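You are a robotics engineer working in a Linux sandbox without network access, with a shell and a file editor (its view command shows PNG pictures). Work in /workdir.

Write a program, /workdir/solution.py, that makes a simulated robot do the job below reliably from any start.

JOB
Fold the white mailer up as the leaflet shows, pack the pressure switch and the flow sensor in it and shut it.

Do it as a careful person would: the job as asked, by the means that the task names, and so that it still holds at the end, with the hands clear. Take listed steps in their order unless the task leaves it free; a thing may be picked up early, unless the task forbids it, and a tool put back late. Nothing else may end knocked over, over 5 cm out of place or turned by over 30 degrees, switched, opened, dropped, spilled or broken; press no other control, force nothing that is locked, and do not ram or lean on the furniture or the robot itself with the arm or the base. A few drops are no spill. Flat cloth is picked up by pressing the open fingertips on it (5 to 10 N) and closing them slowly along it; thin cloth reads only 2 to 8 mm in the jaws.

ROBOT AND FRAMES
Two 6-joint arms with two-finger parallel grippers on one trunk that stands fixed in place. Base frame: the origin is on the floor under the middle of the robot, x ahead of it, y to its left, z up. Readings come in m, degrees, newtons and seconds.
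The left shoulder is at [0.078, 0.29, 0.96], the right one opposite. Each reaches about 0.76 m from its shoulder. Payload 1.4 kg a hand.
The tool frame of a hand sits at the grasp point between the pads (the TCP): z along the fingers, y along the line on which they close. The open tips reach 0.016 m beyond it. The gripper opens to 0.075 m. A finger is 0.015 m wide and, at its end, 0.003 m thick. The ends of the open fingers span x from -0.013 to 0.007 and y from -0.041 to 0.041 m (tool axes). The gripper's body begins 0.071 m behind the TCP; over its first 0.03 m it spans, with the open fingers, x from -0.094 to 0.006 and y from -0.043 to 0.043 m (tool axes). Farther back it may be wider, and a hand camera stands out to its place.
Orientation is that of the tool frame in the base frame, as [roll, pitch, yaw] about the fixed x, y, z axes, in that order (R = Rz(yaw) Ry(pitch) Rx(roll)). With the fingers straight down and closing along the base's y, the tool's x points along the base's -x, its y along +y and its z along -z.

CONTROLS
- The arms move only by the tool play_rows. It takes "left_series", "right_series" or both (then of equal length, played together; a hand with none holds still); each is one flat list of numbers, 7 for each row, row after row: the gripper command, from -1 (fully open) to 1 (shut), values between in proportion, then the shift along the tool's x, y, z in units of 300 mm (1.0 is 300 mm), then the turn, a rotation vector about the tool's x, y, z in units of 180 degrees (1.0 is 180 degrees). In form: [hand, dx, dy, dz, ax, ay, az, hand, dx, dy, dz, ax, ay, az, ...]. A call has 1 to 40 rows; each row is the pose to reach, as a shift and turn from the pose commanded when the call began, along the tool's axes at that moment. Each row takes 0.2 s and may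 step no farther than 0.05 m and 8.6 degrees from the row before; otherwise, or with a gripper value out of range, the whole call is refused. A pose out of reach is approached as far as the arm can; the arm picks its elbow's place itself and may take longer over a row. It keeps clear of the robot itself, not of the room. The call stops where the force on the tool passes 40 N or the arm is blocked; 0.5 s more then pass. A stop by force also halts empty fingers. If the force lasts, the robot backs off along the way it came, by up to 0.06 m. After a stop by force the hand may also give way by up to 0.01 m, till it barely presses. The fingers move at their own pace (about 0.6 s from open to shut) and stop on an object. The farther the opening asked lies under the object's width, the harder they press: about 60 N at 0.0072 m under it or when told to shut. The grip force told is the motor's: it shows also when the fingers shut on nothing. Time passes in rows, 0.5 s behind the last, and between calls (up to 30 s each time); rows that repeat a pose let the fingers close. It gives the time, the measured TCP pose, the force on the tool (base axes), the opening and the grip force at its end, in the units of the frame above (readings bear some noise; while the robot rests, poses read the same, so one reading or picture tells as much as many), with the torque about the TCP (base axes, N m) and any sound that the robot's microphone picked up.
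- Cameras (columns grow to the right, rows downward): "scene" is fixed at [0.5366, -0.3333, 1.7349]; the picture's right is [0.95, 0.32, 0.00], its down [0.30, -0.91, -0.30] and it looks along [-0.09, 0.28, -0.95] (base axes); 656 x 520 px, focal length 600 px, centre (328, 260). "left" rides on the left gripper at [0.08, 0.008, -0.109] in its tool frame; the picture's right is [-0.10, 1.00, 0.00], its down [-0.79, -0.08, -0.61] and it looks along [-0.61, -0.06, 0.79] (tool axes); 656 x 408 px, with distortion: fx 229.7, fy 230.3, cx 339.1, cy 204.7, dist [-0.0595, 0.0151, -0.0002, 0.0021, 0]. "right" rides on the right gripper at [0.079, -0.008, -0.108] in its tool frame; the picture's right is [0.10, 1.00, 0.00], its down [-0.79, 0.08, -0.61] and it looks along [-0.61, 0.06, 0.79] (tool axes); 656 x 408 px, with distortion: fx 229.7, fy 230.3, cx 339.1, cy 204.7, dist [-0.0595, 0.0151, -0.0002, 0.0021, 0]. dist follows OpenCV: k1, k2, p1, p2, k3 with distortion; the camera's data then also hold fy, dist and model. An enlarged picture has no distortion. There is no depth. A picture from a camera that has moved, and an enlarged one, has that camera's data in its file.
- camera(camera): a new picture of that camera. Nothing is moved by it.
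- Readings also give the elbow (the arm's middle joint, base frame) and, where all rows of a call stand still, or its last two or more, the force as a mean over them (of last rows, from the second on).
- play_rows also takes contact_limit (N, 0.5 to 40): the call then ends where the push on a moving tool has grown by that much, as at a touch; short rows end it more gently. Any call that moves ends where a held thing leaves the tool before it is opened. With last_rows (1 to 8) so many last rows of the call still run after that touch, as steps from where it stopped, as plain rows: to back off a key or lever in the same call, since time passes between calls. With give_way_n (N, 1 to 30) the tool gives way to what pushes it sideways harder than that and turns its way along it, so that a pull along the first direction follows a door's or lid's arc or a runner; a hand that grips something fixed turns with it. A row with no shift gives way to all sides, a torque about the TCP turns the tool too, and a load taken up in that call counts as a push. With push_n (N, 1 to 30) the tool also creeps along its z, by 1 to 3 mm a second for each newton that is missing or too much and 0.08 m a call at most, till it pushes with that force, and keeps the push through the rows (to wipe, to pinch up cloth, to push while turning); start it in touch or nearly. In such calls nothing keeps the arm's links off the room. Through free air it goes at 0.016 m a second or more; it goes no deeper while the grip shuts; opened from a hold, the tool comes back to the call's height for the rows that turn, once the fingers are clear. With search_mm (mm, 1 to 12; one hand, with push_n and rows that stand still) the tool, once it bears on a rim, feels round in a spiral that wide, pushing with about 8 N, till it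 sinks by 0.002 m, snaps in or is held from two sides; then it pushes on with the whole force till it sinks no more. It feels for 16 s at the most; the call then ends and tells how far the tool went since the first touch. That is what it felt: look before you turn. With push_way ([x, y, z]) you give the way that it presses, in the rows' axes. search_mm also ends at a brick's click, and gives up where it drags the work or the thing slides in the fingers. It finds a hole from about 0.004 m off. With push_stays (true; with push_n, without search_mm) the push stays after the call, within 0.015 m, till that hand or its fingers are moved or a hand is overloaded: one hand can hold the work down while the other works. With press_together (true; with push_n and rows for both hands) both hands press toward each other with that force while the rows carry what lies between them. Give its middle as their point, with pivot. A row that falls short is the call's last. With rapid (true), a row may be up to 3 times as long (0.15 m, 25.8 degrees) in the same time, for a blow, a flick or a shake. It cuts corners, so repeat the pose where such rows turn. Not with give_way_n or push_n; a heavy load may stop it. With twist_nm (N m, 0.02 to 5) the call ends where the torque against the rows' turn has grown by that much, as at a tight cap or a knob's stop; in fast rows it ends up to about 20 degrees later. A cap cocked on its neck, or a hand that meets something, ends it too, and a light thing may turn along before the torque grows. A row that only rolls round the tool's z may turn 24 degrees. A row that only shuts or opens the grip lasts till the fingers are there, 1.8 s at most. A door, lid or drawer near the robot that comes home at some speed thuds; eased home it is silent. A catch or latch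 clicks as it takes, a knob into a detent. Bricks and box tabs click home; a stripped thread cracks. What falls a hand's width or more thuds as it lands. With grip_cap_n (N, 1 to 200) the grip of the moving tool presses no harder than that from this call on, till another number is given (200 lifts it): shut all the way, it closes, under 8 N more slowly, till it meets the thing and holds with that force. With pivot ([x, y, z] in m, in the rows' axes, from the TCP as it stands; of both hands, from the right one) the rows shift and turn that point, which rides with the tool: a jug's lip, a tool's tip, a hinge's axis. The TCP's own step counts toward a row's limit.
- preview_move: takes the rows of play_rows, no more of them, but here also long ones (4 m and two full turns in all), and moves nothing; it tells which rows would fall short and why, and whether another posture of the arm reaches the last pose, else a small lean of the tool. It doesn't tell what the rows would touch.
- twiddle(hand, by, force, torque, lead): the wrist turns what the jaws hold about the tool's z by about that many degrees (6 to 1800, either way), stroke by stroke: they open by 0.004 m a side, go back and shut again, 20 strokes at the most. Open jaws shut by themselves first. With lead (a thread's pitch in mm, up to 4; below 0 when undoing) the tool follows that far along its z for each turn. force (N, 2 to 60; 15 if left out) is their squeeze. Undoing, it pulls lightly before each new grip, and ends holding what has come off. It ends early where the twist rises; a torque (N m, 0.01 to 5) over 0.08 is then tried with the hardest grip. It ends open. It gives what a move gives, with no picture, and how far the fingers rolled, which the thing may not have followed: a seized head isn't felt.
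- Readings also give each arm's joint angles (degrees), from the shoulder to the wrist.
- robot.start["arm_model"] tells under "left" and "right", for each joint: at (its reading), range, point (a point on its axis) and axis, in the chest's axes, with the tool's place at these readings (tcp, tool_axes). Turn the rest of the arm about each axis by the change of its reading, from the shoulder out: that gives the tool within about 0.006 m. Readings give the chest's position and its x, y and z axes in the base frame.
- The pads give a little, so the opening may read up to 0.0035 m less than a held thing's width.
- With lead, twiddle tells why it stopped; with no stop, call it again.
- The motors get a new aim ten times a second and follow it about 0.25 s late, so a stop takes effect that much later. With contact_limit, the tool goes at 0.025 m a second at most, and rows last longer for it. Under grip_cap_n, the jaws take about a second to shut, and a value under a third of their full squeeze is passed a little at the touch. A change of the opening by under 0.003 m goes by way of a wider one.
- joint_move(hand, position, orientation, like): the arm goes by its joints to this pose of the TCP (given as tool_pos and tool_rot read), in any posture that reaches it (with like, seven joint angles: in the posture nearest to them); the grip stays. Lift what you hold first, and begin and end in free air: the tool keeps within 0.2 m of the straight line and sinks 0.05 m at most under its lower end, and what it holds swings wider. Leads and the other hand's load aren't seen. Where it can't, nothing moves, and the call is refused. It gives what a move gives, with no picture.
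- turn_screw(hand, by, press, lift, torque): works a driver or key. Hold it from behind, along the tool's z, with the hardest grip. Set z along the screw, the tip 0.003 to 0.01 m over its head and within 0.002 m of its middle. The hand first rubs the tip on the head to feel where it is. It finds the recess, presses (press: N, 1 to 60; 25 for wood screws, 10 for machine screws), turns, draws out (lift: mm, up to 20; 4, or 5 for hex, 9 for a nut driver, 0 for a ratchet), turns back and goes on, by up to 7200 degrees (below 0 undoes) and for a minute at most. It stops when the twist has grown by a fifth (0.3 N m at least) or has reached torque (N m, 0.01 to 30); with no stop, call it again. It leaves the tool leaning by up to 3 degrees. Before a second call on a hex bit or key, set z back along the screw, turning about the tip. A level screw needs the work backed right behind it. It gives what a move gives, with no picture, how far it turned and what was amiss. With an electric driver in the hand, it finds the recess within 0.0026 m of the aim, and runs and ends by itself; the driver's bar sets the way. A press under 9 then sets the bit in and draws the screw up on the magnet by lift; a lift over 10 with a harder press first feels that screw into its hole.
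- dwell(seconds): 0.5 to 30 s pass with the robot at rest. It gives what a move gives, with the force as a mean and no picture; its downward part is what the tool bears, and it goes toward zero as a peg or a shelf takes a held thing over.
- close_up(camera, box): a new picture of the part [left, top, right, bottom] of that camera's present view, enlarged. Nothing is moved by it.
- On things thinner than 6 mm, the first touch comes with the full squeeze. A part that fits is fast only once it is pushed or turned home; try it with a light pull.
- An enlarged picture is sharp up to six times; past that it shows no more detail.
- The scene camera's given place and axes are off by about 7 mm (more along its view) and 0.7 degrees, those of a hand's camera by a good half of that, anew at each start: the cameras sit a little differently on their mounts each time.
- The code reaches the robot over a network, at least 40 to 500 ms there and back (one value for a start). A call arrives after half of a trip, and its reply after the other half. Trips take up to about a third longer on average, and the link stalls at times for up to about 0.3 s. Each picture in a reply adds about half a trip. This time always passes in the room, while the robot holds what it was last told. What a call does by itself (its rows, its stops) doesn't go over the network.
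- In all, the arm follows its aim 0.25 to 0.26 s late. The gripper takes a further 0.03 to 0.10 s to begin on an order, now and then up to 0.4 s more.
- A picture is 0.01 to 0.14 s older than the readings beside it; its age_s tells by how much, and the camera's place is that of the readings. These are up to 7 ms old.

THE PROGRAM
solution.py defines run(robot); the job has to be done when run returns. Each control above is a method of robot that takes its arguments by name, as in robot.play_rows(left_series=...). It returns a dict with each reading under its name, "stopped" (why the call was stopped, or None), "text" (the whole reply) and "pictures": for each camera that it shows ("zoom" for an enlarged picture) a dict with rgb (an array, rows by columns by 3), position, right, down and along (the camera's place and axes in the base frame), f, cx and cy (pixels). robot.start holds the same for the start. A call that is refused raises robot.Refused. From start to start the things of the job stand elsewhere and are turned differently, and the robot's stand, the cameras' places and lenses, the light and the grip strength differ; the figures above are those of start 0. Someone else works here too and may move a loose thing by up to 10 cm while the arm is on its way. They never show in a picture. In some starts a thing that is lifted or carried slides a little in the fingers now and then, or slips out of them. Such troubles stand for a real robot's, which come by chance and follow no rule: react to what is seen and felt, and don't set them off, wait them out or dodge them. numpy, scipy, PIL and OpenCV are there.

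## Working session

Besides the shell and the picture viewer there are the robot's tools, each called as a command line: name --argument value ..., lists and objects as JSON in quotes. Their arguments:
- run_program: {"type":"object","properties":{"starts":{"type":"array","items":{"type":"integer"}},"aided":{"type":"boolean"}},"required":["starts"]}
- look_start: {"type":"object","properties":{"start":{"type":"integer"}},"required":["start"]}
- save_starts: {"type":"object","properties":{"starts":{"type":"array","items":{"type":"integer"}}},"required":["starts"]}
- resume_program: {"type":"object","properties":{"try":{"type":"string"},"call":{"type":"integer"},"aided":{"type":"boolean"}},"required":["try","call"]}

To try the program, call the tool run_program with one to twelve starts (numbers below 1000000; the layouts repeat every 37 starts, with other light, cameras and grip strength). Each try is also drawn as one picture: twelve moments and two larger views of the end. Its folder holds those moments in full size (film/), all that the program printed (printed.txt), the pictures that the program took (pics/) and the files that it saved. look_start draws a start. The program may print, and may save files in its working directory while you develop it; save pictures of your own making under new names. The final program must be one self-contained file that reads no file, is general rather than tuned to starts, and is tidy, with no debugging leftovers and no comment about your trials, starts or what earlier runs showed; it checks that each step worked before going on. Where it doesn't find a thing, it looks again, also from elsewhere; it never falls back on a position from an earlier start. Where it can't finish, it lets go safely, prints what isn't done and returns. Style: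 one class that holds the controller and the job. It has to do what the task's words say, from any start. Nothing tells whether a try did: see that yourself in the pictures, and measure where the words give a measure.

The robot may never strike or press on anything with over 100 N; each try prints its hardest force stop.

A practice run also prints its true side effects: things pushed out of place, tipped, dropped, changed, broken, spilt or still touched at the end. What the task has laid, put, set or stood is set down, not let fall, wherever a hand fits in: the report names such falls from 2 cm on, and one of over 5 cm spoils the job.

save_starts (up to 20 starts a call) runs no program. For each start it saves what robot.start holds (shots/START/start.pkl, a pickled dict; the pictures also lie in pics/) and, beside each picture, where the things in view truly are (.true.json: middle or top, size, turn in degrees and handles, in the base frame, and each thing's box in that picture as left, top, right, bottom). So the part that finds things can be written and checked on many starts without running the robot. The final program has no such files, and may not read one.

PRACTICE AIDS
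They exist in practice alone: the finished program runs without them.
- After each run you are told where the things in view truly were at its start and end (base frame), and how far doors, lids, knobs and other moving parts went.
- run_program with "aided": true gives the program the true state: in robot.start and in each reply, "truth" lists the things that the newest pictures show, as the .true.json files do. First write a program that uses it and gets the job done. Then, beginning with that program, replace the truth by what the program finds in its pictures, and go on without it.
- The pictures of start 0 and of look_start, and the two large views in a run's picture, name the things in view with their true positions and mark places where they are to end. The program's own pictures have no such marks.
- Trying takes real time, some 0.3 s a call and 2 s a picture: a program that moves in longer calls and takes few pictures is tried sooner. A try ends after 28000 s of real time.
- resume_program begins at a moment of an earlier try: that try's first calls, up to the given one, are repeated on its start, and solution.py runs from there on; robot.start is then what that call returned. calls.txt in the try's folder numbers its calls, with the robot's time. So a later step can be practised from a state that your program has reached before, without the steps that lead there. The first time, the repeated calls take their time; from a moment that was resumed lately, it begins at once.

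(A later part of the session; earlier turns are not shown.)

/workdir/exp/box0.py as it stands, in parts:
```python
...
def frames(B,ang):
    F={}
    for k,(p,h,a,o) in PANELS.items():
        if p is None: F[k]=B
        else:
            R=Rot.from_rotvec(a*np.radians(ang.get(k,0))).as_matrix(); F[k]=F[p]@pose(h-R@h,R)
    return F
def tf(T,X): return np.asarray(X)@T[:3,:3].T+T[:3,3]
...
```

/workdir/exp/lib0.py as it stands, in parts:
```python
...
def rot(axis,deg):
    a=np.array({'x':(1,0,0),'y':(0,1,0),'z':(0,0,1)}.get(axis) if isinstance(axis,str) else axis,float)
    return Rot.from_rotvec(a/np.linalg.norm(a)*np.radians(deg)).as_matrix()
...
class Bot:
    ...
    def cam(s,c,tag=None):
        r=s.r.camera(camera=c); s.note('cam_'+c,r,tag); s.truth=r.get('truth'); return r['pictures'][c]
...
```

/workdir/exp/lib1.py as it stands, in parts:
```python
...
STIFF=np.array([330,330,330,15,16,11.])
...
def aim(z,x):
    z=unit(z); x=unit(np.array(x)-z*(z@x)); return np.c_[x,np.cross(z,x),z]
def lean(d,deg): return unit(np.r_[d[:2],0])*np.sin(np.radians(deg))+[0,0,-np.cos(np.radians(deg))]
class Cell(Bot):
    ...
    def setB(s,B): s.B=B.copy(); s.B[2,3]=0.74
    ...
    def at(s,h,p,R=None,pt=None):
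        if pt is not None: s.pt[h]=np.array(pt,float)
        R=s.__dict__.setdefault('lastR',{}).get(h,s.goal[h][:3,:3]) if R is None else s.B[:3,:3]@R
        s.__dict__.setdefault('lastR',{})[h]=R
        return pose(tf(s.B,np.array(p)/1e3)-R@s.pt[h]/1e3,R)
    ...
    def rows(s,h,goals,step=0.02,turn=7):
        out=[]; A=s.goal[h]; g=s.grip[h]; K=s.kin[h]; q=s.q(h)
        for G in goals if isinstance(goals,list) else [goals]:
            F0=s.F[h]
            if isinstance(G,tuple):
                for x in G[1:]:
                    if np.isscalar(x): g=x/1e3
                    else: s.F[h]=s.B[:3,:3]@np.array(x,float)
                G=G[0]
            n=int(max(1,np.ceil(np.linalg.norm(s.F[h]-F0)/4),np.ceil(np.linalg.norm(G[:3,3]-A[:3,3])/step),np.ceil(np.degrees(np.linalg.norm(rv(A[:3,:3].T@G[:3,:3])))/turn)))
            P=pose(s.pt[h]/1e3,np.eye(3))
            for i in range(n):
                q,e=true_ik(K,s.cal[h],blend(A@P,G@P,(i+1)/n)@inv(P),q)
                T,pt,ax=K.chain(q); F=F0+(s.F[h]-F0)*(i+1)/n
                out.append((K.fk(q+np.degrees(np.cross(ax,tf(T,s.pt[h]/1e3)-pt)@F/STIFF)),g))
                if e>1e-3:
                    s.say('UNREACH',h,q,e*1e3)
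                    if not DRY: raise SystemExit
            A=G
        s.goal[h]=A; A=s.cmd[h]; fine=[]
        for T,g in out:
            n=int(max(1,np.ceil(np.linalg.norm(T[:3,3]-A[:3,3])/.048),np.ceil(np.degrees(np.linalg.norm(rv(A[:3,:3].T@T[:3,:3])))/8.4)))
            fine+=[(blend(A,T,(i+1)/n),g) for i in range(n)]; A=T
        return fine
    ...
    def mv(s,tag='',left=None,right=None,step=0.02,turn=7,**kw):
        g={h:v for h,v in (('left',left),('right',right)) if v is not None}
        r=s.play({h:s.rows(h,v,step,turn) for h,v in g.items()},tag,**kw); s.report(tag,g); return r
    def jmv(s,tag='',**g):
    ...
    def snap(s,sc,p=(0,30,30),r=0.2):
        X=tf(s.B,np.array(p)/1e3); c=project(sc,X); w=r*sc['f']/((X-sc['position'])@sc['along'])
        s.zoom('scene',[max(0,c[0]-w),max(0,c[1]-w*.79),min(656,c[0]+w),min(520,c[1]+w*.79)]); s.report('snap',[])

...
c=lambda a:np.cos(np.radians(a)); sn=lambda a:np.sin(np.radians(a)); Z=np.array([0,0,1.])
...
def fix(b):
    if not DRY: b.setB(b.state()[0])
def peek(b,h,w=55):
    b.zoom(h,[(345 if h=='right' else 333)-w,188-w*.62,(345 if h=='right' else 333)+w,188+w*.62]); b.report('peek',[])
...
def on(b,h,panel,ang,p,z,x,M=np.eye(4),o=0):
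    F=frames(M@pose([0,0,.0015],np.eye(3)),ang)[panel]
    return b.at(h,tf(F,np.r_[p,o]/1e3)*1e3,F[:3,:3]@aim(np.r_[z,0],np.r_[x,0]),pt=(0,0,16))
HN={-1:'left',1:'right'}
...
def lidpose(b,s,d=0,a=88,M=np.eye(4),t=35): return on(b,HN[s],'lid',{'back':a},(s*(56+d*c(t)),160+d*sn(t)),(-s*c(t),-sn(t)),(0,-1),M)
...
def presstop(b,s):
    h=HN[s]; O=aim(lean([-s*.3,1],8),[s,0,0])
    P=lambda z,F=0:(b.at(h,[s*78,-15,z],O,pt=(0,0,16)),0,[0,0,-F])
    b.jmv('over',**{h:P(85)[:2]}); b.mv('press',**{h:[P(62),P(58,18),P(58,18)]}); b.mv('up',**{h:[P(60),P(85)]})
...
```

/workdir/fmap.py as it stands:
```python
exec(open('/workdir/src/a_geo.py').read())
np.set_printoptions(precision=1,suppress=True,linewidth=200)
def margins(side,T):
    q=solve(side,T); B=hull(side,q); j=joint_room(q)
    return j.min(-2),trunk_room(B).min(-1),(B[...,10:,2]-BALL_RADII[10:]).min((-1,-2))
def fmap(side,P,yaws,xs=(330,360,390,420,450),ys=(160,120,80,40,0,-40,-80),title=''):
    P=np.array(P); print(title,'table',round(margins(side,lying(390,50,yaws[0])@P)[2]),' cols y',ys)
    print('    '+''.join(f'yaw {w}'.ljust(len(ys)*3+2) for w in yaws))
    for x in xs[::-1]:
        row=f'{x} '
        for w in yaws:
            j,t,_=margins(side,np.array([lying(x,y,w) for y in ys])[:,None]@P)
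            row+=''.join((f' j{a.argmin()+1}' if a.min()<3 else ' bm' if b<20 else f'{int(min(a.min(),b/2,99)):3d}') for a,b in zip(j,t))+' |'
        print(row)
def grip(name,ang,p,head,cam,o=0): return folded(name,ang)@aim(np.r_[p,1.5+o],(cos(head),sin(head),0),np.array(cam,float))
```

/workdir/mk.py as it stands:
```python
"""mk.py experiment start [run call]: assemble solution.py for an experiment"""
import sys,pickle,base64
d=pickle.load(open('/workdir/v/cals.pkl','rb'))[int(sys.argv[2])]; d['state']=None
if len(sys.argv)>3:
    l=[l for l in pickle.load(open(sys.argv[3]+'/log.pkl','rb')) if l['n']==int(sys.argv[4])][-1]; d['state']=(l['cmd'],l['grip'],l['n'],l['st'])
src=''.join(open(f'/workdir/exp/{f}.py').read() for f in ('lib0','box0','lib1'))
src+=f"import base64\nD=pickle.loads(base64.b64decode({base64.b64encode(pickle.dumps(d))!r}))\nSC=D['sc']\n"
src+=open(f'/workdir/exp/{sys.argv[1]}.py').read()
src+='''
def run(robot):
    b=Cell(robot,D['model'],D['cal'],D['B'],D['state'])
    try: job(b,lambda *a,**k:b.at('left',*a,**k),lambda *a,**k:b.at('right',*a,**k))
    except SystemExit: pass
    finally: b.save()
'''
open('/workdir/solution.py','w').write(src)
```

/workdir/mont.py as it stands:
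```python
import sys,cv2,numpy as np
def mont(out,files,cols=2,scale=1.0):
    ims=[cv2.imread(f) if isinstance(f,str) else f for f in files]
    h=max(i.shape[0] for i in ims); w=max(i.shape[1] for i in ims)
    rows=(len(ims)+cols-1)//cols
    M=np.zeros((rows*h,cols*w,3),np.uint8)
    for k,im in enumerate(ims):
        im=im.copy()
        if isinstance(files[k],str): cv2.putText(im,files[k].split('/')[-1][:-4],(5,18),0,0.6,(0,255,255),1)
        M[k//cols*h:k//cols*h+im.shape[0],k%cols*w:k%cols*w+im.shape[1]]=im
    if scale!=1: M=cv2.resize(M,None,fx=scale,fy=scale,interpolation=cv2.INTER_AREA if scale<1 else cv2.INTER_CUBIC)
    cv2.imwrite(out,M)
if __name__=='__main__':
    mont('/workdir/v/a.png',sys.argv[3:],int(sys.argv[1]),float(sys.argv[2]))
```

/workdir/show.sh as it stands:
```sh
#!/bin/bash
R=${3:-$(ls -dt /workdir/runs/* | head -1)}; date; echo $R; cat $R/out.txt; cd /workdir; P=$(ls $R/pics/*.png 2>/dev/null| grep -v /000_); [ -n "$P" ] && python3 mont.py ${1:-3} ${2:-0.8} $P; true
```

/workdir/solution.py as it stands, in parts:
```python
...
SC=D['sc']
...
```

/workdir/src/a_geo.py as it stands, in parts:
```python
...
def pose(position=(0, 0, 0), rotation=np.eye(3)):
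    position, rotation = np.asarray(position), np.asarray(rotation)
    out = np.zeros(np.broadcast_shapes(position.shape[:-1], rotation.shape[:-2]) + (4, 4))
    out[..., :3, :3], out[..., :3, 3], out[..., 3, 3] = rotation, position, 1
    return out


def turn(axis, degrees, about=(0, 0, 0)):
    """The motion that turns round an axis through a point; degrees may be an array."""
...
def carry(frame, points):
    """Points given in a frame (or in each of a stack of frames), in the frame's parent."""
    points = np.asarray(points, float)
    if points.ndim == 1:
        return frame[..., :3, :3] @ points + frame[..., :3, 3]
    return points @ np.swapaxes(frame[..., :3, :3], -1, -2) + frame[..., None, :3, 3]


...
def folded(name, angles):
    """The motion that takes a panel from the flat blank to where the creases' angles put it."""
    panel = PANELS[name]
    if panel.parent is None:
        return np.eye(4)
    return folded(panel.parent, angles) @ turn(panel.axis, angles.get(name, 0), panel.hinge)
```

```bash
cd /workdir; cat > t1.py <<'E'
exec(open('/workdir/chk.py').read())
def W(s,lid,u,n,g,t,v): return folded('lid',{'back':88,'lid':lid})@aim((s*u,v,1.5+n-g/2),(-s*cos(t),-sin(t),0),np.array((0,-1,0.)))
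for t in (25,35):
    for s in (-1,1):
        P=[W(s,0,135,-20,0,t,165),W(s,0,92,22,45,t,150)]+[W(s,l,56,1.5,0,t,140) for l in (0,20,40)]+[W(s,40,110,20,40,t,165)]
        fmap(s,P,(-100,-90,-80,-70),xs=(390,420,450),ys=(80,40,0,-40),title=f't{t} side{s}')
def C(lid,a,lean,sl,r=30,U=10,cam=1):
    A={'back':88,'lid':lid,'tuck':a}
    p=carry(folded('tuck',A),(U,206.1+r,0)); q=carry(folded('lid',A),(U,206.1-r,0))
    R=turn(X,lean)@aim((0,0,0),(-sin(sl),0,-cos(sl)),cam*X); n=turn(X,lean)[:3,1]; g=max((q-p)@n,0)
    return pose(p+n*g/2)@R,g
for sl in (0,20):
    S=[(40,0,10),(40,45,15),(40,90,20),(40,125,20),(60,125,32),(75,125,42)]
    fmap(1,[C(*x,sl)[0] for x in S],(-100,-90,-80,-70),xs=(390,420,450),ys=(80,40,0,-40),title=f'corner {sl}'); print([round(C(*x,sl)[1]) for x in S])
E
python3 t1.py
```

```text
t25 side-1 table 49  cols y (80, 40, 0, -40)
    yaw -100      yaw -90       yaw -80       yaw -70       
450  j3 j3 j3 j3 |  5 13 13 13 | 12 13 14 17 |  9  9 10 14 |
420  j4 j4  5 13 |  9 13 13 13 | 13 12 12 15 | j3 j3  4  7 |
390  j6  3 11 13 |  8 13 13 13 |  8  5  5  8 | j3 j3 j3 j3 |
t25 side1 table 49  cols y (80, 40, 0, -40)
    yaw -100      yaw -90       yaw -80       yaw -70       
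450  20 17 14 13 | 15 13 13 13 |  3 j3 j3 j3 | j3 j3 j3 j3 |
420  18 15 12 12 | 15 13 13 13 | 13 13  5 j4 | j3 j3 j3 j3 |
390  12  8  5  5 | 15 13 13 13 | 13 13 11  3 | j3 j3 j3 j3 |
t35 side-1 table 71  cols y (80, 40, 0, -40)
    yaw -100      yaw -90       yaw -80       yaw -70       
450  j3 j3 j3 j3 | 13 22 23 23 | 19 18 20 22 |  9 10 12 16 |
420  j4  4 12 19 | 19 22 23 23 | 12 11 13 16 | j3  3  6 10 |
390   3 12 20 22 | 18 15 15 17 |  5  4  6  9 | j3 j3 j3  5 |
t35 side1 table 71  cols y (80, 40, 0, -40)
    yaw -100      yaw -90       yaw -80       yaw -70       
450  27 22 20 18 | 25 23 23 22 | j3 j3 j3 j3 | j3 j3 j3 j3 |
420  20 16 13 11 | 25 23 23 22 | 23 19 12  4 | j3 j3 j3 j3 |
390  14  9  6  4 | 21 17 15 15 | 23 22 20 12 | j3 j4 j4 j4 |
corner 0 table 105  cols y (80, 40, 0, -40)
    yaw -100      yaw -90       yaw -80       yaw -70       
450  j3 j3  8 16 | j3 j3 13 20 | j3  6 17 23 | j3 12 20 25 |
420  j3 j4 14 20 | j3  9 18 23 | j3 14 21 26 |  6 18 24 28 |
390  j3 10 18 23 | j3 14 21 26 |  8 18 24 28 | 13 21 27 27 |
[28, 40, 40, 30, 30, 30]
corner 20 table 102  cols y (80, 40, 0, -40)
    yaw -100      yaw -90       yaw -80       yaw -70       
450  28 36 39 37 | 29 34 38 32 | 27 32 35 29 | 23 28 31 28 |
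420  35 39 41 32 | 34 38 35 27 | 32 36 31 24 | 29 33 29 22 |
390  38 42 37 28 | 38 40 31 22 | 36 34 26 19 | 34 31 23 17 |
[28, 40, 40, 30, 30, 30]
```

```bash
cd /workdir; cat >> exp/lib1.py <<'E'
def wingpose(b,s,ang,u,n,g,t=32,v=None):
    return (on(b,HN[s],'lid',ang,(s*u,v or 140+(u-56)*.35),(-s*c(t),-sn(t)),(0,-1),o=n-g/2),g)
def wing(b,s,ang):
    h=HN[s]; W=lambda *a,**k:wingpose(b,s,ang,*a,**k)
    b.jmv('beside',**{h:W(145,-20,0)})
    b.mv('behind',**{h:[W(97,-20,0)]})
    b.mv('wing',**{h:[W(97,-5,0),W(98,10,0),W(92,22,45)]},step=.01)
    b.mv('wing',**{h:[W(75,27,45),W(60,22,42),W(54,14,30)]},step=.01)
    b.mv('flat',**{h:[W(54,8,18),W(54,1.5,0),W(54,1.5,0)]})
def wingoff(b,s,ang):
    W=lambda *a,**k:wingpose(b,s,ang,*a,**k)
    b.mv('off',**{HN[s]:[W(54,1.5,0)+([0,0,0],),W(55,9,18),W(62,14,26),W(80,14,26,v=160),W(125,10,26,v=185)]})
def corner(b,lid,a,ln,r=32,U=22,sl=20,gap=0,back=86,o=0):
    F=frames(pose([0,0,.0015],np.eye(3)),{'back':back,'lid':lid,'tuck':a})
    p=tf(F['tuck'],np.array([U,206.1+r,-1.5-o])/1e3)*1e3; R=rot('x',ln); n=R[:,1]
    k=F['lid'][:3,2]; q=tf(F['lid'],[0,.15,-.0015])*1e3; g=min(72,max(0,(q-p)@k/(n@k))+gap)
    return b.at('right',p+n*g/2,R@aim([-sn(sl),0,-c(sl)],[1,0,0]),pt=(0,0,16)),g
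E
cat > exp/e20.py <<'E'
def job(b,L,R):
    fix(b); ang={'back':86,'lid':0}
    b.jmv('aside',left=(lidpose(b,-1,100,86),40))
    presstop(b,1)
    b.mv('pinch',left=[lidpose(b,-1,0,86)]+[(lidpose(b,-1,0,86),0)]*2)
    b.setB(pose([.42,.02,.74],rot('z',-88)))
    b.mv('carry',left=[lidpose(b,-1,0,86),(lidpose(b,-1,0,86),[0,0,-6])]); b.snap(SC,(0,30,80),.15); fix(b)
    wing(b,1,ang)
    b.mv('letgo',left=[(lidpose(b,-1,0,86),[0,0,0])]+[(lidpose(b,-1,0,86),40)]*2+[lidpose(b,-1,95,86)],right=[wingpose(b,1,ang,54,1.5,0)+([0,0,-6],)])
    wing(b,-1,ang); b.snap(SC,(0,30,80),.15)
    b.mv('lower',**{HN[s]:[wingpose(b,s,{'back':86,'lid':l},54,1.5,0)+([0,0,-4],) for l in (10,20,30,44)] for s in HN}); ang['lid']=44; b.snap(SC,(0,30,80),.15)
    wingoff(b,1,ang); b.snap(SC,(0,30,80),.15)
    C=lambda *a,**k:corner(b,*a,**k)
    b.jmv('above',right=C(44,0,10,o=30,U=60,gap=20)); b.mv('behind',right=[C(44,0,10,o=8,gap=30)])
    for A in ((0,15,30),(45,60,75),(90,105,120)): b.mv('tuck',right=[C(44,a,10+a/12,gap=np.interp(a,[0,90,120],[30,10,0]))+(3*np.array([0,-c(a+40),-sn(a+40)]),) for a in A],step=.01)
    b.cam('right'); b.snap(SC,(0,30,80),.15)
E
python3 mk.py e20 14 runs/052_start14 194; python3 dry.py 14
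```

```text
time 47 calls 29
```

resume_program --try "052_start14" --call 194 --aided true

```text
start 14: the program ran to its end; ended at 320 s after 30 calls; force stops 0; side effects: mailer left dust is still touched; picture: runs/053_start14/film.png
truly, at the start (base frame, m): white mailer middle [0.365, 0.002, 0.741], turned -73.0 degrees; pressure switch middle [0.685, -0.111, 0.754], turned -123.0 degrees; white mailer inside top [0.369, 0.003, 0.743], turned -73.0 degrees; flow sensor middle [0.755, -0.166, 0.754], turned -133.0 degrees; white mailer left front ear middle [0.26, 0.076, 0.741], turned to -0.0 degrees (shut 90.0, open 0.0); white mailer left outer wall middle [0.332, 0.108, 0.741], turned to -0.0 degrees (shut 90.0, open 0.0); white mailer left wall top middle [0.323, 0.137, 0.741], turned to -0.0 degrees (shut 90.0, open 0.0); white mailer left inner wall middle [0.314, 0.166, 0.741], turned to -0.0 degrees (shut 90.0, open 0.0); white mailer front wall middle [0.29, -0.022, 0.741], turned to 0.0 degrees (shut 90.0, open 0.0); white mailer left back ear middle [0.408, 0.123, 0.741], turned to 0.0 degrees (shut 90.0, open 0.0); white mailer back wall middle [0.441, 0.025, 0.741], turned to -0.0 degrees (shut 90.0, open 0.0); white mailer right front ear middle [0.322, -0.119, 0.741], turned to -0.0 degrees (shut 90.0, open 0.0); white mailer left lid wing middle [0.487, 0.136, 0.741], turned to 0.0 degrees (shut 90.0, open 0.0); white mailer right outer wall middle [0.398, -0.104, 0.741], turned to -0.0 degrees (shut 90.0, open 0.0); white mailer lid middle [0.514, 0.048, 0.741], turned to -0.0 degrees (shut 90.0, open 0.0); white mailer right back ear middle [0.47, -0.073, 0.741], turned to 0.0 degrees (shut 90.0, open 0.0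)
truly, at the end (base frame, m): white mailer middle [0.334, 0.029, 0.741], turned -86.0 degrees; pressure switch middle [0.686, -0.112, 0.754], turned -123.0 degrees; white mailer inside top [0.338, 0.029, 0.743], turned -86.0 degrees; flow sensor middle [0.757, -0.167, 0.754], turned -133.0 degrees; white mailer lid middle [0.366, 0.031, 0.842], turned to 24.4 degrees (shut 90.0, open 0.0); white mailer right lid wing middle [0.366, -0.06, 0.84], turned to 20.7 degrees (shut 90.0, open 0.0); white mailer left lid wing middle [0.359, 0.123, 0.842], turned to 3.7 degrees (shut 90.0, open 0.0); white mailer back wall middle [0.386, 0.033, 0.769], turned to 89.4 degrees (shut 90.0, open 0.0); white mailer tuck flap middle [0.336, 0.029, 0.909], turned to 1.5 degrees (shut 90.0, open 0.0); white mailer right wall top middle [0.34, -0.051, 0.796], turned to 90.9 degrees (shut 90.0, open 0.0); white mailer left wall top middle [0.329, 0.109, 0.797], turned to 74.6 degrees (shut 90.0, open 0.0); white mailer right back ear middle [0.369, -0.049, 0.768], turned to 89.4 degrees (shut 90.0, open 0.0); white mailer left inner wall middle [0.329, 0.105, 0.772], turned to 104.4 degrees (shut 90.0, open 0.0); white mailer left outer wall middle [0.329, 0.112, 0.769], turned to 89.7 degrees (shut 90.0, open 0.0); white mailer right inner wall middle [0.34, -0.047, 0.77], turned to 88.3 degrees (shut 90.0, open 0.0); white mailer right outer wall middle [0.34, -0.054, 0.769], turned to 89.5 degrees (shut 90.0, open 0.0)
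truly, parts that move: white mailer left front ear turns from 90 (shut) to 0 (open) degrees: -0 at the start, -0 to 95.6 on the way, 89.5 at the end; white mailer left outer wall turns from 90 (shut) to 0 (open) degrees: -0 at the start, -0 to 90.6 on the way, 89.7 at the end; white mailer left wall top turns from 90 (shut) to 0 (open) degrees: -0 at the start, -0 to 95.9 on the way, 74.6 at the end; white mailer left inner wall turns from 90 (shut) to 0 (open) degrees: -0 at the start, -0 to 115.7 on the way, 104.4 at the end; white mailer front wall turns from 90 (shut) to 0 (open) degrees: 0 at the start, 0 to 90.4 on the way, 90.3 at the end; white mailer left back ear turns from 90 (shut) to 0 (open) degrees: 0 at the start, 0 to 93 on the way, 89.5 at the end; white mailer back wall turns from 90 (shut) to 0 (open) degrees: -0 at the start, -0 to 89.4 on the way, 89.4 at the end; white mailer right front ear turns from 90 (shut) to 0 (open) degrees: -0 at the start, -0 to 89.7 on the way, 89.4 at the end
```

```bash
cd /workdir; ./show.sh 3 0.7
```

```text
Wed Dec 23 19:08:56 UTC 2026
/workdir/runs/053_start14
195 aside: L c[-138 63 167] t[-139.5 63.9 167.6] F[2.1 -0.5 -1.5] o40 box[0 0 1] -85 0 |
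196 over: R c[78 -15 85] t[78.2 -14.7 85.7] F[0. -0. -0.9] o0 |
197 press: R c[78 -15 58] t[80.6 -19.2 55.9] F[-0.2 0.1 -15.7] o0 box[0 0 4] -85 2 | inner_r=89 top_r=90
198 up: R c[78 -15 85] t[79.1 -15.6 82.8] F[-0.6 -0.8 3.3] o0 box[1 1 1] -85 0 | inner_r=88 top_r=91
199 pinch: L c[-56 59 110] t[-55.4 59.1 110.1] F[-0.5 -0.1 0.1] o2 box[1 -1 2] -85 0 | lid=1
200 carry: L c[-56 59 110] t[-57.6 59.9 108.6] F[0.3 -0.6 -5.9] o2 box[-3 1 2] -87 0 |
201 snap: |
202 beside: R c[145 80 119] t[146.1 80.1 119.7] F[-1.4 0.2 -0.8] o0 box[2 3 2] -87 0 |
203 behind: R c[97 79 103] t[97.8 77.9 102.1] F[-0.5 0.6 -0.3] o0 |
204 wing: R c[92 59 102] t[95.7 66.1 103. ] F[-3.4 -1.6 -2.3] o45 box[2 -7 2] -90 0 | wing_l=1 wing_r=23
205 wing: R c[54 59 89] t[65.9 67. 87.2] F[-10.5 -0.4 -5.7] o30 box[-3 -9 2] -89 0 | wing_r=48
206 flat: R c[54 56 89] t[59.4 63.7 86.2] F[-2.2 -2.4 0.2] o0 | wing_r=21
207 letgo: L c[-134 63 164] t[-134.9 62.6 162.3] F[0. 0.1 1.1] o40 R c[54 56 89] t[62.1 55.2 80.5] F[-2.6 0. -3.2] o0 box[-5 -12 1] -90 0 |
208 beside: L c[-145 80 119] t[-145.8 78.9 119.6] F[1.2 0.2 -0.5] o0 box[-5 -13 1] -90 0 |
209 behind: L c[-97 79 103] t[-96.2 78.2 102.9] F[-0.7 0. 0.3] o0 |
210 wing: L c[-92 59 102] t[-92.4 59.1 102.6] F[0.6 0.2 -0.8] o46 box[2 -28 1] -81 0 |
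211 wing: L c[-54 59 89] t[-54. 58. 90.9] F[1.5 0.2 -2.1] o30 box[3 -30 1] -79 0 |
212 flat: L c[-54 56 89] t[-54.2 55.1 88.1] F[-0.6 0.3 0.7] o0 |
213 snap: |
214 lower: L c[-54 33 81] t[-50.7 31.3 86.8] F[8.9 8.8 -13. ] o0 R c[54 33 81] t[57.4 31.5 76.8] F[-6. 4.9 -6.9] o0 box[-7 -90 4] -78 3 | back=87 lid=16 wing_l=-2 wing_r=34
215 snap: |
216 off: R c[125 7 118] t[126.1 8.3 118.5] F[-1.3 0.6 -1.2] o26 box[-9 -85 1] -80 0 | lid=22 wing_l=3 wing_r=21
217 snap: |
218 above: R c[60 5 179] t[60.5 4.6 179.1] F[0.1 -0.3 0. ] o20 |
219 behind: R c[22 -7 166] t[23.1 -8.8 165.5] F[-0.1 0.2 -0.2] o30 |
220 tuck: R c[22 -18 150] t[26.8 -25.3 144.9] F[-0.1 -0.1 -0.1] o42 box[-9 -85 1] -81 0 | back=88 lid=23 tuck=3
221 tuck: R c[22 -15 127] t[25. -15.5 125.2] F[-0.1 0.4 -0.6] o48 box[-11 -87 1] -86 0 | back=89 lid=24 tuck=2 wing_l=4
222 tuck: R c[22 -6 109] t[21.5 1.3 112.5] F[-0.3 1.3 -1.8] o32 |
224 snap: |
```

View /workdir/v/a.png

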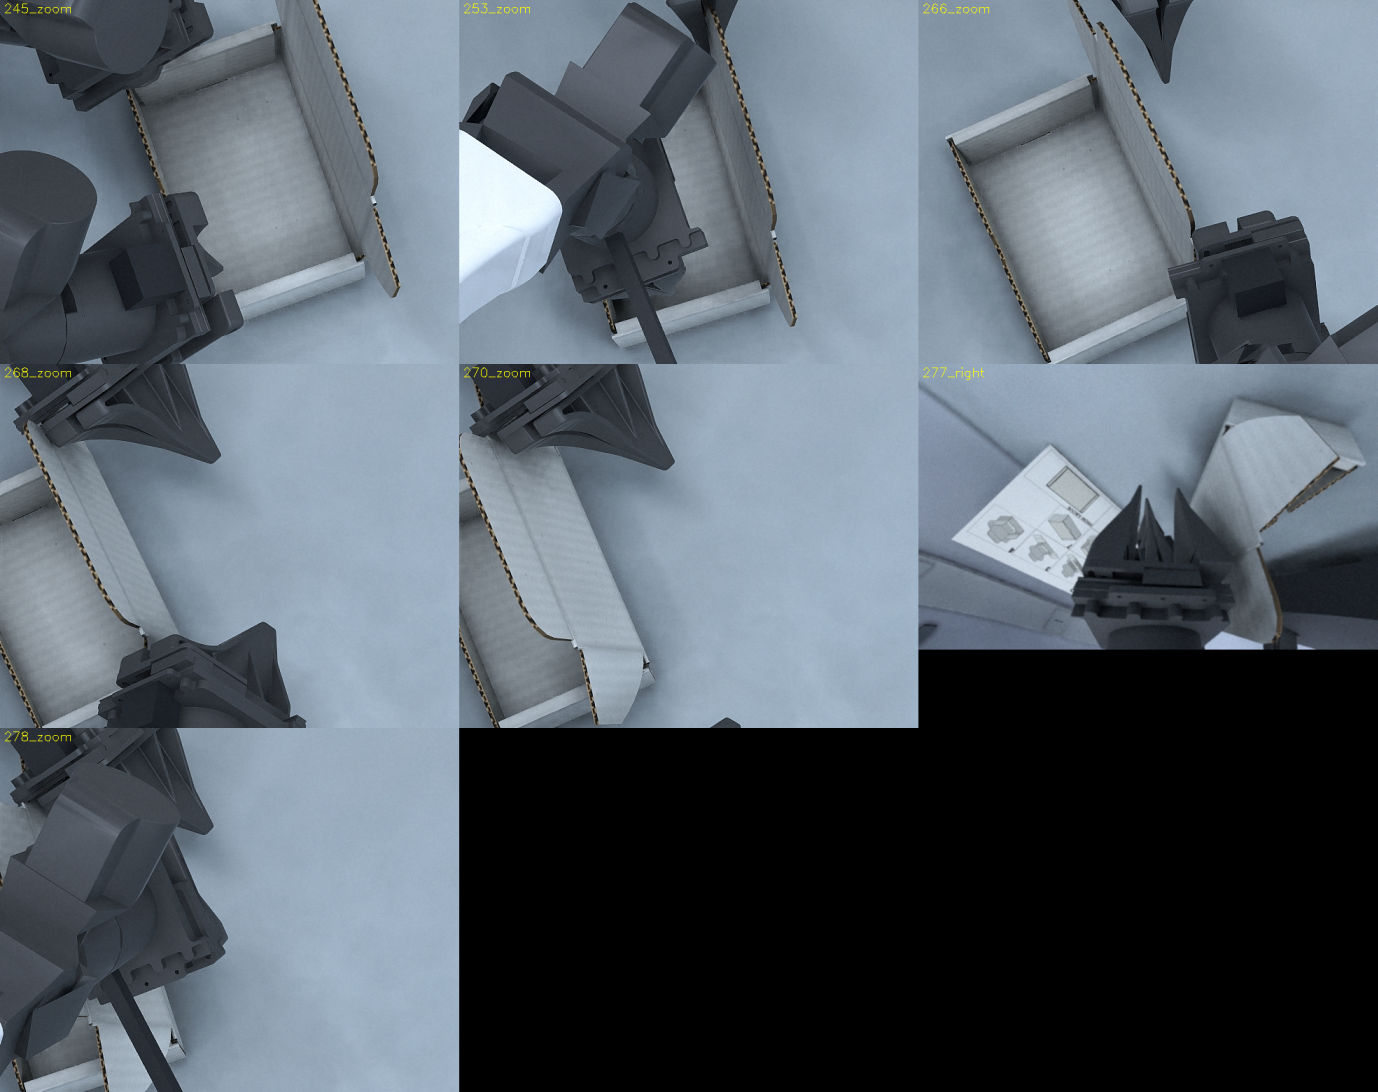

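```bash
cd /workdir; python3 - <<'E'
s=open('exp/lib1.py').read()
s=s.replace("else: s.F[h]=s.B[:3,:3]@np.array(x,float)","else: s.F[h]=(np.r_[x,0,0,0][:6].reshape(2,3)@s.B[:3,:3].T).ravel()")
s=s.replace("            F0=s.F[h]\n","            F0=s.F[h]=np.r_[s.F[h],0,0,0][:6]\n")
s=s.replace("np.degrees(np.cross(ax,tf(T,s.pt[h]/1e3)-pt)@F/STIFF)","np.degrees((np.cross(ax,tf(T,s.pt[h]/1e3)-pt)@F[:3]+ax@F[3:])/STIFF)")
s+='''
def pin(b,s):
    h=HN[s]; O=aim(lean([-s*.5,1],35),[0,-1,0])
    P=lambda z,F=0,v=20:(b.at(h,[s*max(0,z-30)*.3,v-max(0,z-30)*.4,z],O,pt=(0,0,16)),0,[0,0,-F])
    b.jmv('over',**{h:P(95)[:2]}); b.mv('pin',**{h:[P(30),P(7),P(3,18)]})
    return lambda:b.mv('unpin',**{h:[P(4),P(30),P(100)]})
def wing(b,s,ang):
    h=HN[s]; W=lambda *a,**k:wingpose(b,s,ang,*a,**k)
    b.jmv('beside',**{h:W(145,-20,0)})
    b.mv('behind',**{h:[W(101,-15,0)]})
    for A in ((0,20,40),(60,80),(100,120),(140,160)): b.mv('wing',**{h:[W(72+30*c(a)+2*sn(a),30*sn(a)-4*c(a)+6*(a<95)*(a>0),min(a*.6,30*sn(a)+14),v=np.interp(a,[90,160],[157,148]))+(2*np.array([-s*sn(a),-c(a),0])*(a<130),) for a in A]},step=.01)
    b.mv('flat',**{h:[W(50,6,12,v=145),W(54,1.5,0),W(54,1.5,0)]})
'''
open('exp/lib1.py','w').write(s)
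E
cat > exp/e20.py <<'E'
def job(b,L,R):
    fix(b); ang={'back':87,'lid':0}
    b.mv('letgo',left=[(lidpose(b,-1,0,86),[0,0,0])]+[(lidpose(b,-1,0,86),40)]*2+[lidpose(b,-1,95,86)])
    presstop(b,-1); up=pin(b,-1); b.snap(SC,(0,30,80),.15); fix(b)
    wing(b,1,ang); wingoff(b,1,ang); b.snap(SC,(0,30,80),.15); up(); b.jmv('beside',left=wingpose(b,-1,ang,155,20,0))
    up=pin(b,1); b.snap(SC,(0,30,80),.15); fix(b)
    wing(b,-1,ang); up(); b.jmv('aside',right=R([110,-60,150])); b.snap(SC,(0,30,80),.15)
    for l in (15,25,35,44): b.mv('lower',left=[wingpose(b,-1,{'back':88,'lid':l},54,1.5,0)+([0,0,-6],)])
    b.snap(SC,(0,30,80),.15)
E
python3 mk.py e20 14 runs/053_start14 201; python3 dry.py 14
```

```text
203 over {'arms': (-50, 'm5-m5')}
204 press {'arms': (-40, 'm5-m5')}
205 up {'arms': (-50, 'm5-m5')}
206 over {'arms': (-51, 'm5-m5')}
207 pin {'arms': (-42, 'm5-m5')}
209 beside {'arms': (-22, 'm5-body')}
time 62 calls 36
```

resume_program --try "053_start14" --call 201 --aided true

```text
start 14: the program ran to its end; ended at 295 s after 2 calls; force stops 0; side effects: none; picture: runs/054_start14/film.png
truly, at the start (base frame, m): white mailer middle [0.365, 0.002, 0.741], turned -73.0 degrees; pressure switch middle [0.685, -0.111, 0.754], turned -123.0 degrees; white mailer inside top [0.369, 0.003, 0.743], turned -73.0 degrees; flow sensor middle [0.755, -0.166, 0.754], turned -133.0 degrees; white mailer left front ear middle [0.26, 0.076, 0.741], turned to -0.0 degrees (shut 90.0, open 0.0); white mailer left outer wall middle [0.332, 0.108, 0.741], turned to -0.0 degrees (shut 90.0, open 0.0); white mailer left wall top middle [0.323, 0.137, 0.741], turned to -0.0 degrees (shut 90.0, open 0.0); white mailer left inner wall middle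 [0.314, 0.166, 0.741], turned to -0.0 degrees (shut 90.0, open 0.0); white mailer front wall middle [0.29, -0.022, 0.741], turned to 0.0 degrees (shut 90.0, open 0.0); white mailer left back ear middle [0.408, 0.123, 0.741], turned to 0.0 degrees (shut 90.0, open 0.0); white mailer back wall middle [0.441, 0.025, 0.741], turned to -0.0 degrees (shut 90.0, open 0.0); white mailer right front ear middle [0.322, -0.119, 0.741], turned to -0.0 degrees (shut 90.0, open 0.0); white mailer left lid wing middle [0.487, 0.136, 0.741], turned to 0.0 degrees (shut 90.0, open 0.0); white mailer right outer wall middle [0.398, -0.104, 0.741], turned to -0.0 degrees (shut 90.0, open 0.0); white mailer lid middle [0.514, 0.048, 0.741], turned to -0.0 degrees (shut 90.0, open 0.0); white mailer right back ear middle [0.47, -0.073, 0.741], turned to 0.0 degrees (shut 90.0, open 0.0)
truly, at the end (base frame, m): white mailer middle [0.421, 0.023, 0.741], turned -87.0 degrees; pressure switch middle [0.686, -0.112, 0.754], turned -123.0 degrees; white mailer inside top [0.425, 0.023, 0.743], turned -87.0 degrees; flow sensor middle [0.757, -0.167, 0.754], turned -133.0 degrees; white mailer right wall top middle [0.425, -0.058, 0.796], turned to 91.0 degrees (shut 90.0, open 0.0); white mailer left wall top middle [0.418, 0.103, 0.797], turned to 74.6 degrees (shut 90.0, open 0.0); white mailer left lid wing middle [0.477, 0.117, 0.847], turned to -1.1 degrees (shut 90.0, open 0.0); white mailer right inner wall middle [0.425, -0.054, 0.77], turned to 88.3 degrees (shut 90.0, open 0.0); white mailer right outer wall middle [0.425, -0.061, 0.769], turned to 89.5 degrees (shut 90.0, open 0.0); white mailer right front ear middle [0.396, -0.059, 0.767], turned to 89.4 degrees (shut 90.0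, open 0.0); white mailer right lid wing middle [0.484, -0.067, 0.847], turned to 0.1 degrees (shut 90.0, open 0.0); white mailer left inner wall middle [0.418, 0.099, 0.772], turned to 104.4 degrees (shut 90.0, open 0.0); white mailer left outer wall middle [0.417, 0.106, 0.769], turned to 89.7 degrees (shut 90.0, open 0.0); white mailer right back ear middle [0.456, -0.056, 0.769], turned to 89.4 degrees (shut 90.0, open 0.0); white mailer left front ear middle [0.389, 0.101, 0.767], turned to 89.5 degrees (shut 90.0, open 0.0); white mailer left back ear middle [0.449, 0.104, 0.769], turned to 89.4 degrees (shut 90.0, open 0.0)
truly, parts that move: white mailer left front ear turns from 90 (shut) to 0 (open) degrees: -0 at the start, -0 to 89.5 on the way, 89.5 at the end; white mailer left outer wall turns from 90 (shut) to 0 (open) degrees: -0 at the start, -0 to 89.7 on the way, 89.7 at the end; white mailer left wall top turns from 90 (shut) to 0 (open) degrees: -0 at the start, -0 to 74.6 on the way, 74.6 at the end; white mailer left inner wall turns from 90 (shut) to 0 (open) degrees: -0 at the start, -0 to 104.4 on the way, 104.4 at the end; white mailer front wall turns from 90 (shut) to 0 (open) degrees: 0 at the start, 0 to 90.3 on the way, 90.3 at the end; white mailer left back ear turns from 90 (shut) to 0 (open) degrees: 0 at the start, 0 to 89.4 on the way, 89.4 at the end; white mailer back wall turns from 90 (shut) to 0 (open) degrees: -0 at the start, -0 to 85.2 on the way, 85.2 at the end; white mailer right front ear turns from 90 (shut) to 0 (open) degrees: -0 at the start, -0 to 89.4 on the way, 89.4 at the end
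```

```bash
cd /workdir; ./show.sh 3 0.6
```

```text
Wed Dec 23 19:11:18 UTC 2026
/workdir/runs/054_start14
202 letgo: L c[-134 63 164] t[-135.4 63.1 162.5] F[0.6 0.4 0.4] o40 box[0 0 1] -87 0 |
203 over: L c[-78 -15 85] t[-91.1 -1.2 88.7] F[-10.2 9. -14.7] o0 | left hand out of reach, approached as far as the arm can:row 7 (row 7: the arm would meet the other arm; short by 0.01 m and 6.0 degrees)
```

View /workdir/v/a.png

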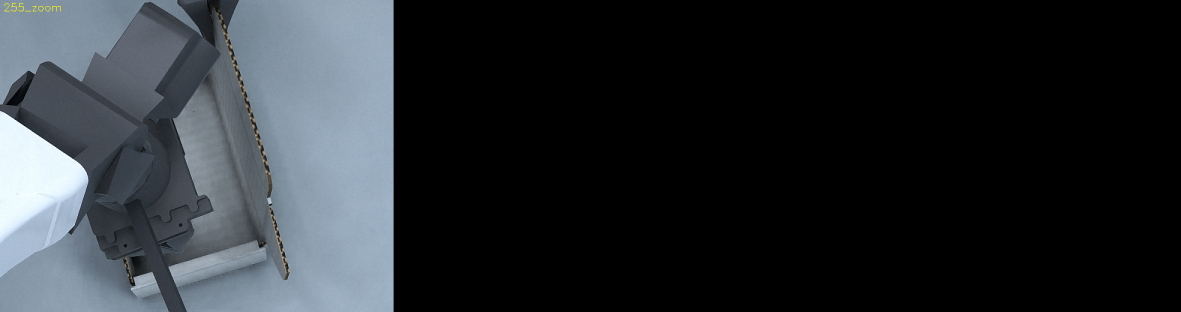

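```bash
cd /workdir; sed -i "s/^    presstop(b,-1); up=pin/    b.jmv('aside',right=wingpose(b,1,ang,165,30,0)); presstop(b,-1); up=pin/" exp/e20.py; python3 mk.py e20 14 runs/053_start14 201; python3 dry.py 14
```

```text
time 63 calls 37
```

resume_program --try "053_start14" --call 201 --aided true

```text
start 14: the program ran to its end; ended at 348 s after 37 calls; force stops 0; side effects: mailer lid is still touched; mailer left dust is still touched; picture: runs/055_start14/film.png
truly, at the start (base frame, m): white mailer middle [0.365, 0.002, 0.741], turned -73.0 degrees; pressure switch middle [0.685, -0.111, 0.754], turned -123.0 degrees; white mailer inside top [0.369, 0.003, 0.743], turned -73.0 degrees; flow sensor middle [0.755, -0.166, 0.754], turned -133.0 degrees; white mailer left front ear middle [0.26, 0.076, 0.741], turned to -0.0 degrees (shut 90.0, open 0.0); white mailer left outer wall middle [0.332, 0.108, 0.741], turned to -0.0 degrees (shut 90.0, open 0.0); white mailer left wall top middle [0.323, 0.137, 0.741], turned to -0.0 degrees (shut 90.0, open 0.0); white mailer left inner wall middle [0.314, 0.166, 0.741], turned to -0.0 degrees (shut 90.0, open 0.0); white mailer front wall middle [0.29, -0.022, 0.741], turned to 0.0 degrees (shut 90.0, open 0.0); white mailer left back ear middle [0.408, 0.123, 0.741], turned to 0.0 degrees (shut 90.0, open 0.0); white mailer back wall middle [0.441, 0.025, 0.741], turned to -0.0 degrees (shut 90.0, open 0.0); white mailer right front ear middle [0.322, -0.119, 0.741], turned to -0.0 degrees (shut 90.0, open 0.0); white mailer left lid wing middle [0.487, 0.136, 0.741], turned to 0.0 degrees (shut 90.0, open 0.0); white mailer right outer wall middle [0.398, -0.104, 0.741],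 turned to -0.0 degrees (shut 90.0, open 0.0); white mailer lid middle [0.514, 0.048, 0.741], turned to -0.0 degrees (shut 90.0, open 0.0); white mailer right back ear middle [0.47, -0.073, 0.741], turned to 0.0 degrees (shut 90.0, open 0.0)
truly, at the end (base frame, m): white mailer middle [0.433, 0.027, 0.746], turned -84.0 degrees; pressure switch middle [0.686, -0.112, 0.754], turned -123.0 degrees; white mailer inside top [0.437, 0.027, 0.747], turned -84.0 degrees; flow sensor middle [0.757, -0.167, 0.754], turned -133.0 degrees; white mailer left lid wing middle [0.444, 0.082, 0.842], turned to 172.0 degrees (shut 90.0, open 0.0); white mailer left wall top middle [0.422, 0.107, 0.799], turned to 92.1 degrees (shut 90.0, open 0.0); white mailer lid middle [0.452, 0.03, 0.844], turned to 34.3 degrees (shut 90.0, open 0.0); white mailer left back ear middle [0.453, 0.11, 0.772], turned to 89.4 degrees (shut 90.0, open 0.0); white mailer left inner wall middle [0.424, 0.103, 0.772], turned to 87.2 degrees (shut 90.0, open 0.0); white mailer left outer wall middle [0.423, 0.11, 0.772], turned to 89.5 degrees (shut 90.0, open 0.0); white mailer left front ear middle [0.395, 0.104, 0.769], turned to 89.4 degrees (shut 90.0, open 0.0); white mailer back wall middle [0.483, 0.032, 0.776], turned to 89.2 degrees (shut 90.0, open 0.0); white mailer tuck flap middle [0.408, 0.027, 0.902], turned to 0.5 degrees (shut 90.0, open 0.0); white mailer right lid wing middle [0.449, -0.057, 0.837], turned to 45.3 degrees (shut 90.0, open 0.0); white mailer front wall middle [0.38, 0.022, 0.77], turned to 90.2 degrees (shut 90.0, open 0.0); white mailer right wall top middle [0.438, -0.053, 0.802], turned to 97.3 degrees (shut 90.0, open 0.0)
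truly, parts that move: white mailer left front ear turns from 90 (shut) to 0 (open) degrees: -0 at the start, -0 to 89.4 on the way, 89.4 at the end; white mailer left outer wall turns from 90 (shut) to 0 (open) degrees: -0 at the start, -0 to 89.7 on the way, 89.5 at the end; white mailer left wall top turns from 90 (shut) to 0 (open) degrees: -0 at the start, -0 to 92.4 on the way, 92.1 at the end; white mailer left inner wall turns from 90 (shut) to 0 (open) degrees: -0 at the start, -0 to 104.4 on the way, 87.2 at the end; white mailer front wall turns from 90 (shut) to 0 (open) degrees: 0 at the start, 0 to 90.3 on the way, 90.2 at the end; white mailer left back ear turns from 90 (shut) to 0 (open) degrees: 0 at the start, 0 to 89.4 on the way, 89.4 at the end; white mailer back wall turns from 90 (shut) to 0 (open) degrees: -0 at the start, -0 to 89.2 on the way, 89.2 at the end; white mailer right front ear turns from 90 (shut) to 0 (open) degrees: -0 at the start, -0 to 89.4 on the way, 89.4 at the end
```

```bash
cd /workdir; ./show.sh 3 0.6
```

```text
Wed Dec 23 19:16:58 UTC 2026
/workdir/runs/055_start14
202 letgo: L c[-134 63 164] t[-135.3 63.7 162.4] F[0.6 0.6 0.5] o40 box[0 0 1] -87 0 |
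203 aside: R c[165 28 130] t[166.9 27.9 127.3] F[-0.3 0.2 0.8] o0 |
204 over: L c[-78 -15 85] t[-78.1 -15.9 85.2] F[-0.2 0.6 -0.6] o0 |
205 press: L c[-78 -15 58] t[-79.8 -18.5 57.2] F[0.4 0.5 -17.8] o0 box[0 0 5] -87 2 | inner_l=88 top_l=91
206 up: L c[-78 -15 85] t[-79. -14.3 83.4] F[0.9 -1. 3.2] o0 box[-2 0 1] -88 0 | inner_l=87 top_l=92
207 over: L c[-20 -6 95] t[-19.8 -7.1 93.6] F[-0.4 0. 1.5] o0 |
208 pin: L c[0 20 3] t[-4.3 14.2 0.5] F[1.9 2.5 -22.4] o0 |
209 snap: |
210 beside: R c[145 78 120] t[146.6 78.2 119.8] F[-1.4 0.1 -0.9] o0 box[0 0 1] -88 0 |
211 behind: R c[101 72 105] t[102.7 72.8 104. ] F[-1. 0.3 -0.7] o0 box[0 1 1] -88 0 | wing_r=4
212 wing: R c[96 47 107] t[97.2 46.6 106. ] F[-1.5 -0.8 0.2] o24 | back=84 wing_r=57
213 wing: R c[79 44 108] t[79.2 41.9 106.3] F[-0.9 0.2 0.7] o43 | wing_r=86
214 wing: R c[59 49 103] t[67.7 53.7 103.1] F[-11.3 1.1 -5.9] o40 box[-1 3 1] -86 0 | lid=-7 wing_r=96
215 wing: R c[44 55 98] t[60.1 63.5 95.7] F[-15.1 0.2 -8.1] o24 box[-4 7 1] -83 0 | lid=-4 wing_r=102
216 flat: R c[54 55 89] t[64.1 68.8 87.9] F[-8.1 -3.2 -3.3] o0 box[-5 7 1] -83 0 | wing_r=93
217 off: R c[125 61 135] t[126.4 61.4 131.2] F[1.7 -0.7 2. ] o26 | wing_r=52
218 snap: |
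219 unpin: L c[-21 -8 100] t[-21. -5.5 98.8] F[-1.7 -2.6 5.3] o0 box[-4 9 1] -84 0 | lid=-1
220 beside: L c[-155 38 126] t[-156.8 38.5 125.2] F[1.9 0.1 -1.1] o0 |
221 over: R c[20 -6 95] t[21.2 -7.1 93.4] F[0.6 -0.4 1.1] o0 |
222 pin: R c[0 20 3] t[6.6 12.2 -1.3] F[-2. 2.6 -21.6] o0 |
223 snap: |
224 beside: L c[-145 78 120] t[-145.6 77.1 119.8] F[0.5 -0.1 -0. ] o0 box[0 0 1] -84 0 |
225 behind: L c[-101 72 105] t[-100.5 71.8 105.2] F[-0.4 0.1 -0.2] o0 | wing_l=1
226 wing: L c[-96 47 107] t[-97.5 51.4 106.6] F[1.2 -2.8 0.3] o24 | back=86 wing_l=38
227 wing: L c[-79 44 108] t[-79.2 44.3 106.7] F[0.9 -0.5 0.9] o44 | wing_l=83
228 wing: L c[-59 49 103] t[-58.6 50.9 105.8] F[3.4 0.9 -2.4] o40 | lid=0 wing_l=120
229 wing: L c[-44 55 98] t[-46.4 52.5 97.7] F[2.4 0.6 -1.7] o22 | back=84 wing_l=147
230 flat: L c[-54 55 89] t[-49.2 55.6 96.1] F[0.2 0.1 -2.6] o6 | back=86 lid=2 wing_l=172
231 unpin: R c[21 -8 100] t[20.9 -6.7 99.7] F[0.7 -1.4 2. ] o0 box[-2 6 1] -82 0 |
232 aside: R c[110 -60 150] t[109. -58. 150.8] F[0.6 -0.5 1.1] o0 |
233 snap: |
234 lower: L c[-54 45 88] t[-50.8 45.2 93.8] F[1.7 1.5 -10.5] o5 box[-2 6 1] -81 0 | back=88 lid=15
235 lower: L c[-54 39 86] t[-50.4 38.2 91.5] F[2.6 2.7 -11. ] o5 box[-1 7 2] -81 0 | lid=25
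236 lower: L c[-54 34 83] t[-50.7 33.2 89.2] F[6.8 5.6 -13.2] o6 box[-2 8 2] -80 0 | lid=32 top_r=97 wing_r=50
237 lower: L c[-54 30 80] t[-45.9 24.7 91.5] F[14.5 14.6 -20.1] o6 box[2 3 6] -84 4 | back=89 lid=34 wing_r=46
238 snap: |
```

View /workdir/v/a.png

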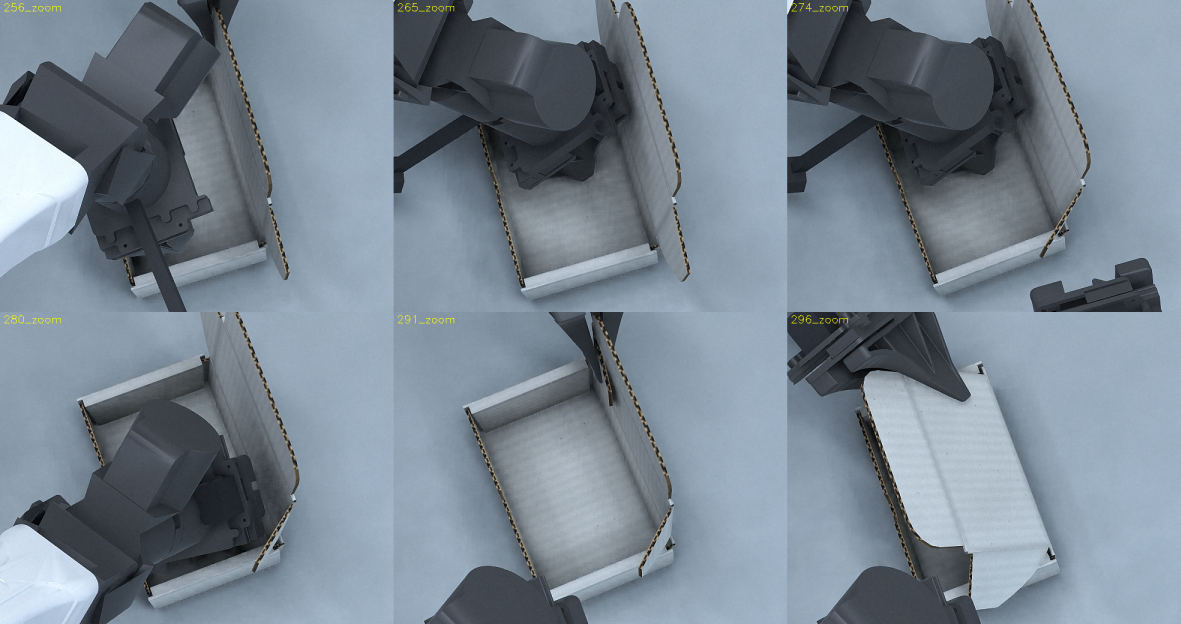

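```bash
cd /workdir; cat > exp/e21.py <<'E'
def job(b,L,R):
    b.cam('right'); b.cam('left'); b.snap(SC,(60,40,100),.08); peek(b,'right',90)
E
python3 mk.py e21 14 runs/055_start14 214
```

```text
(no output)
```

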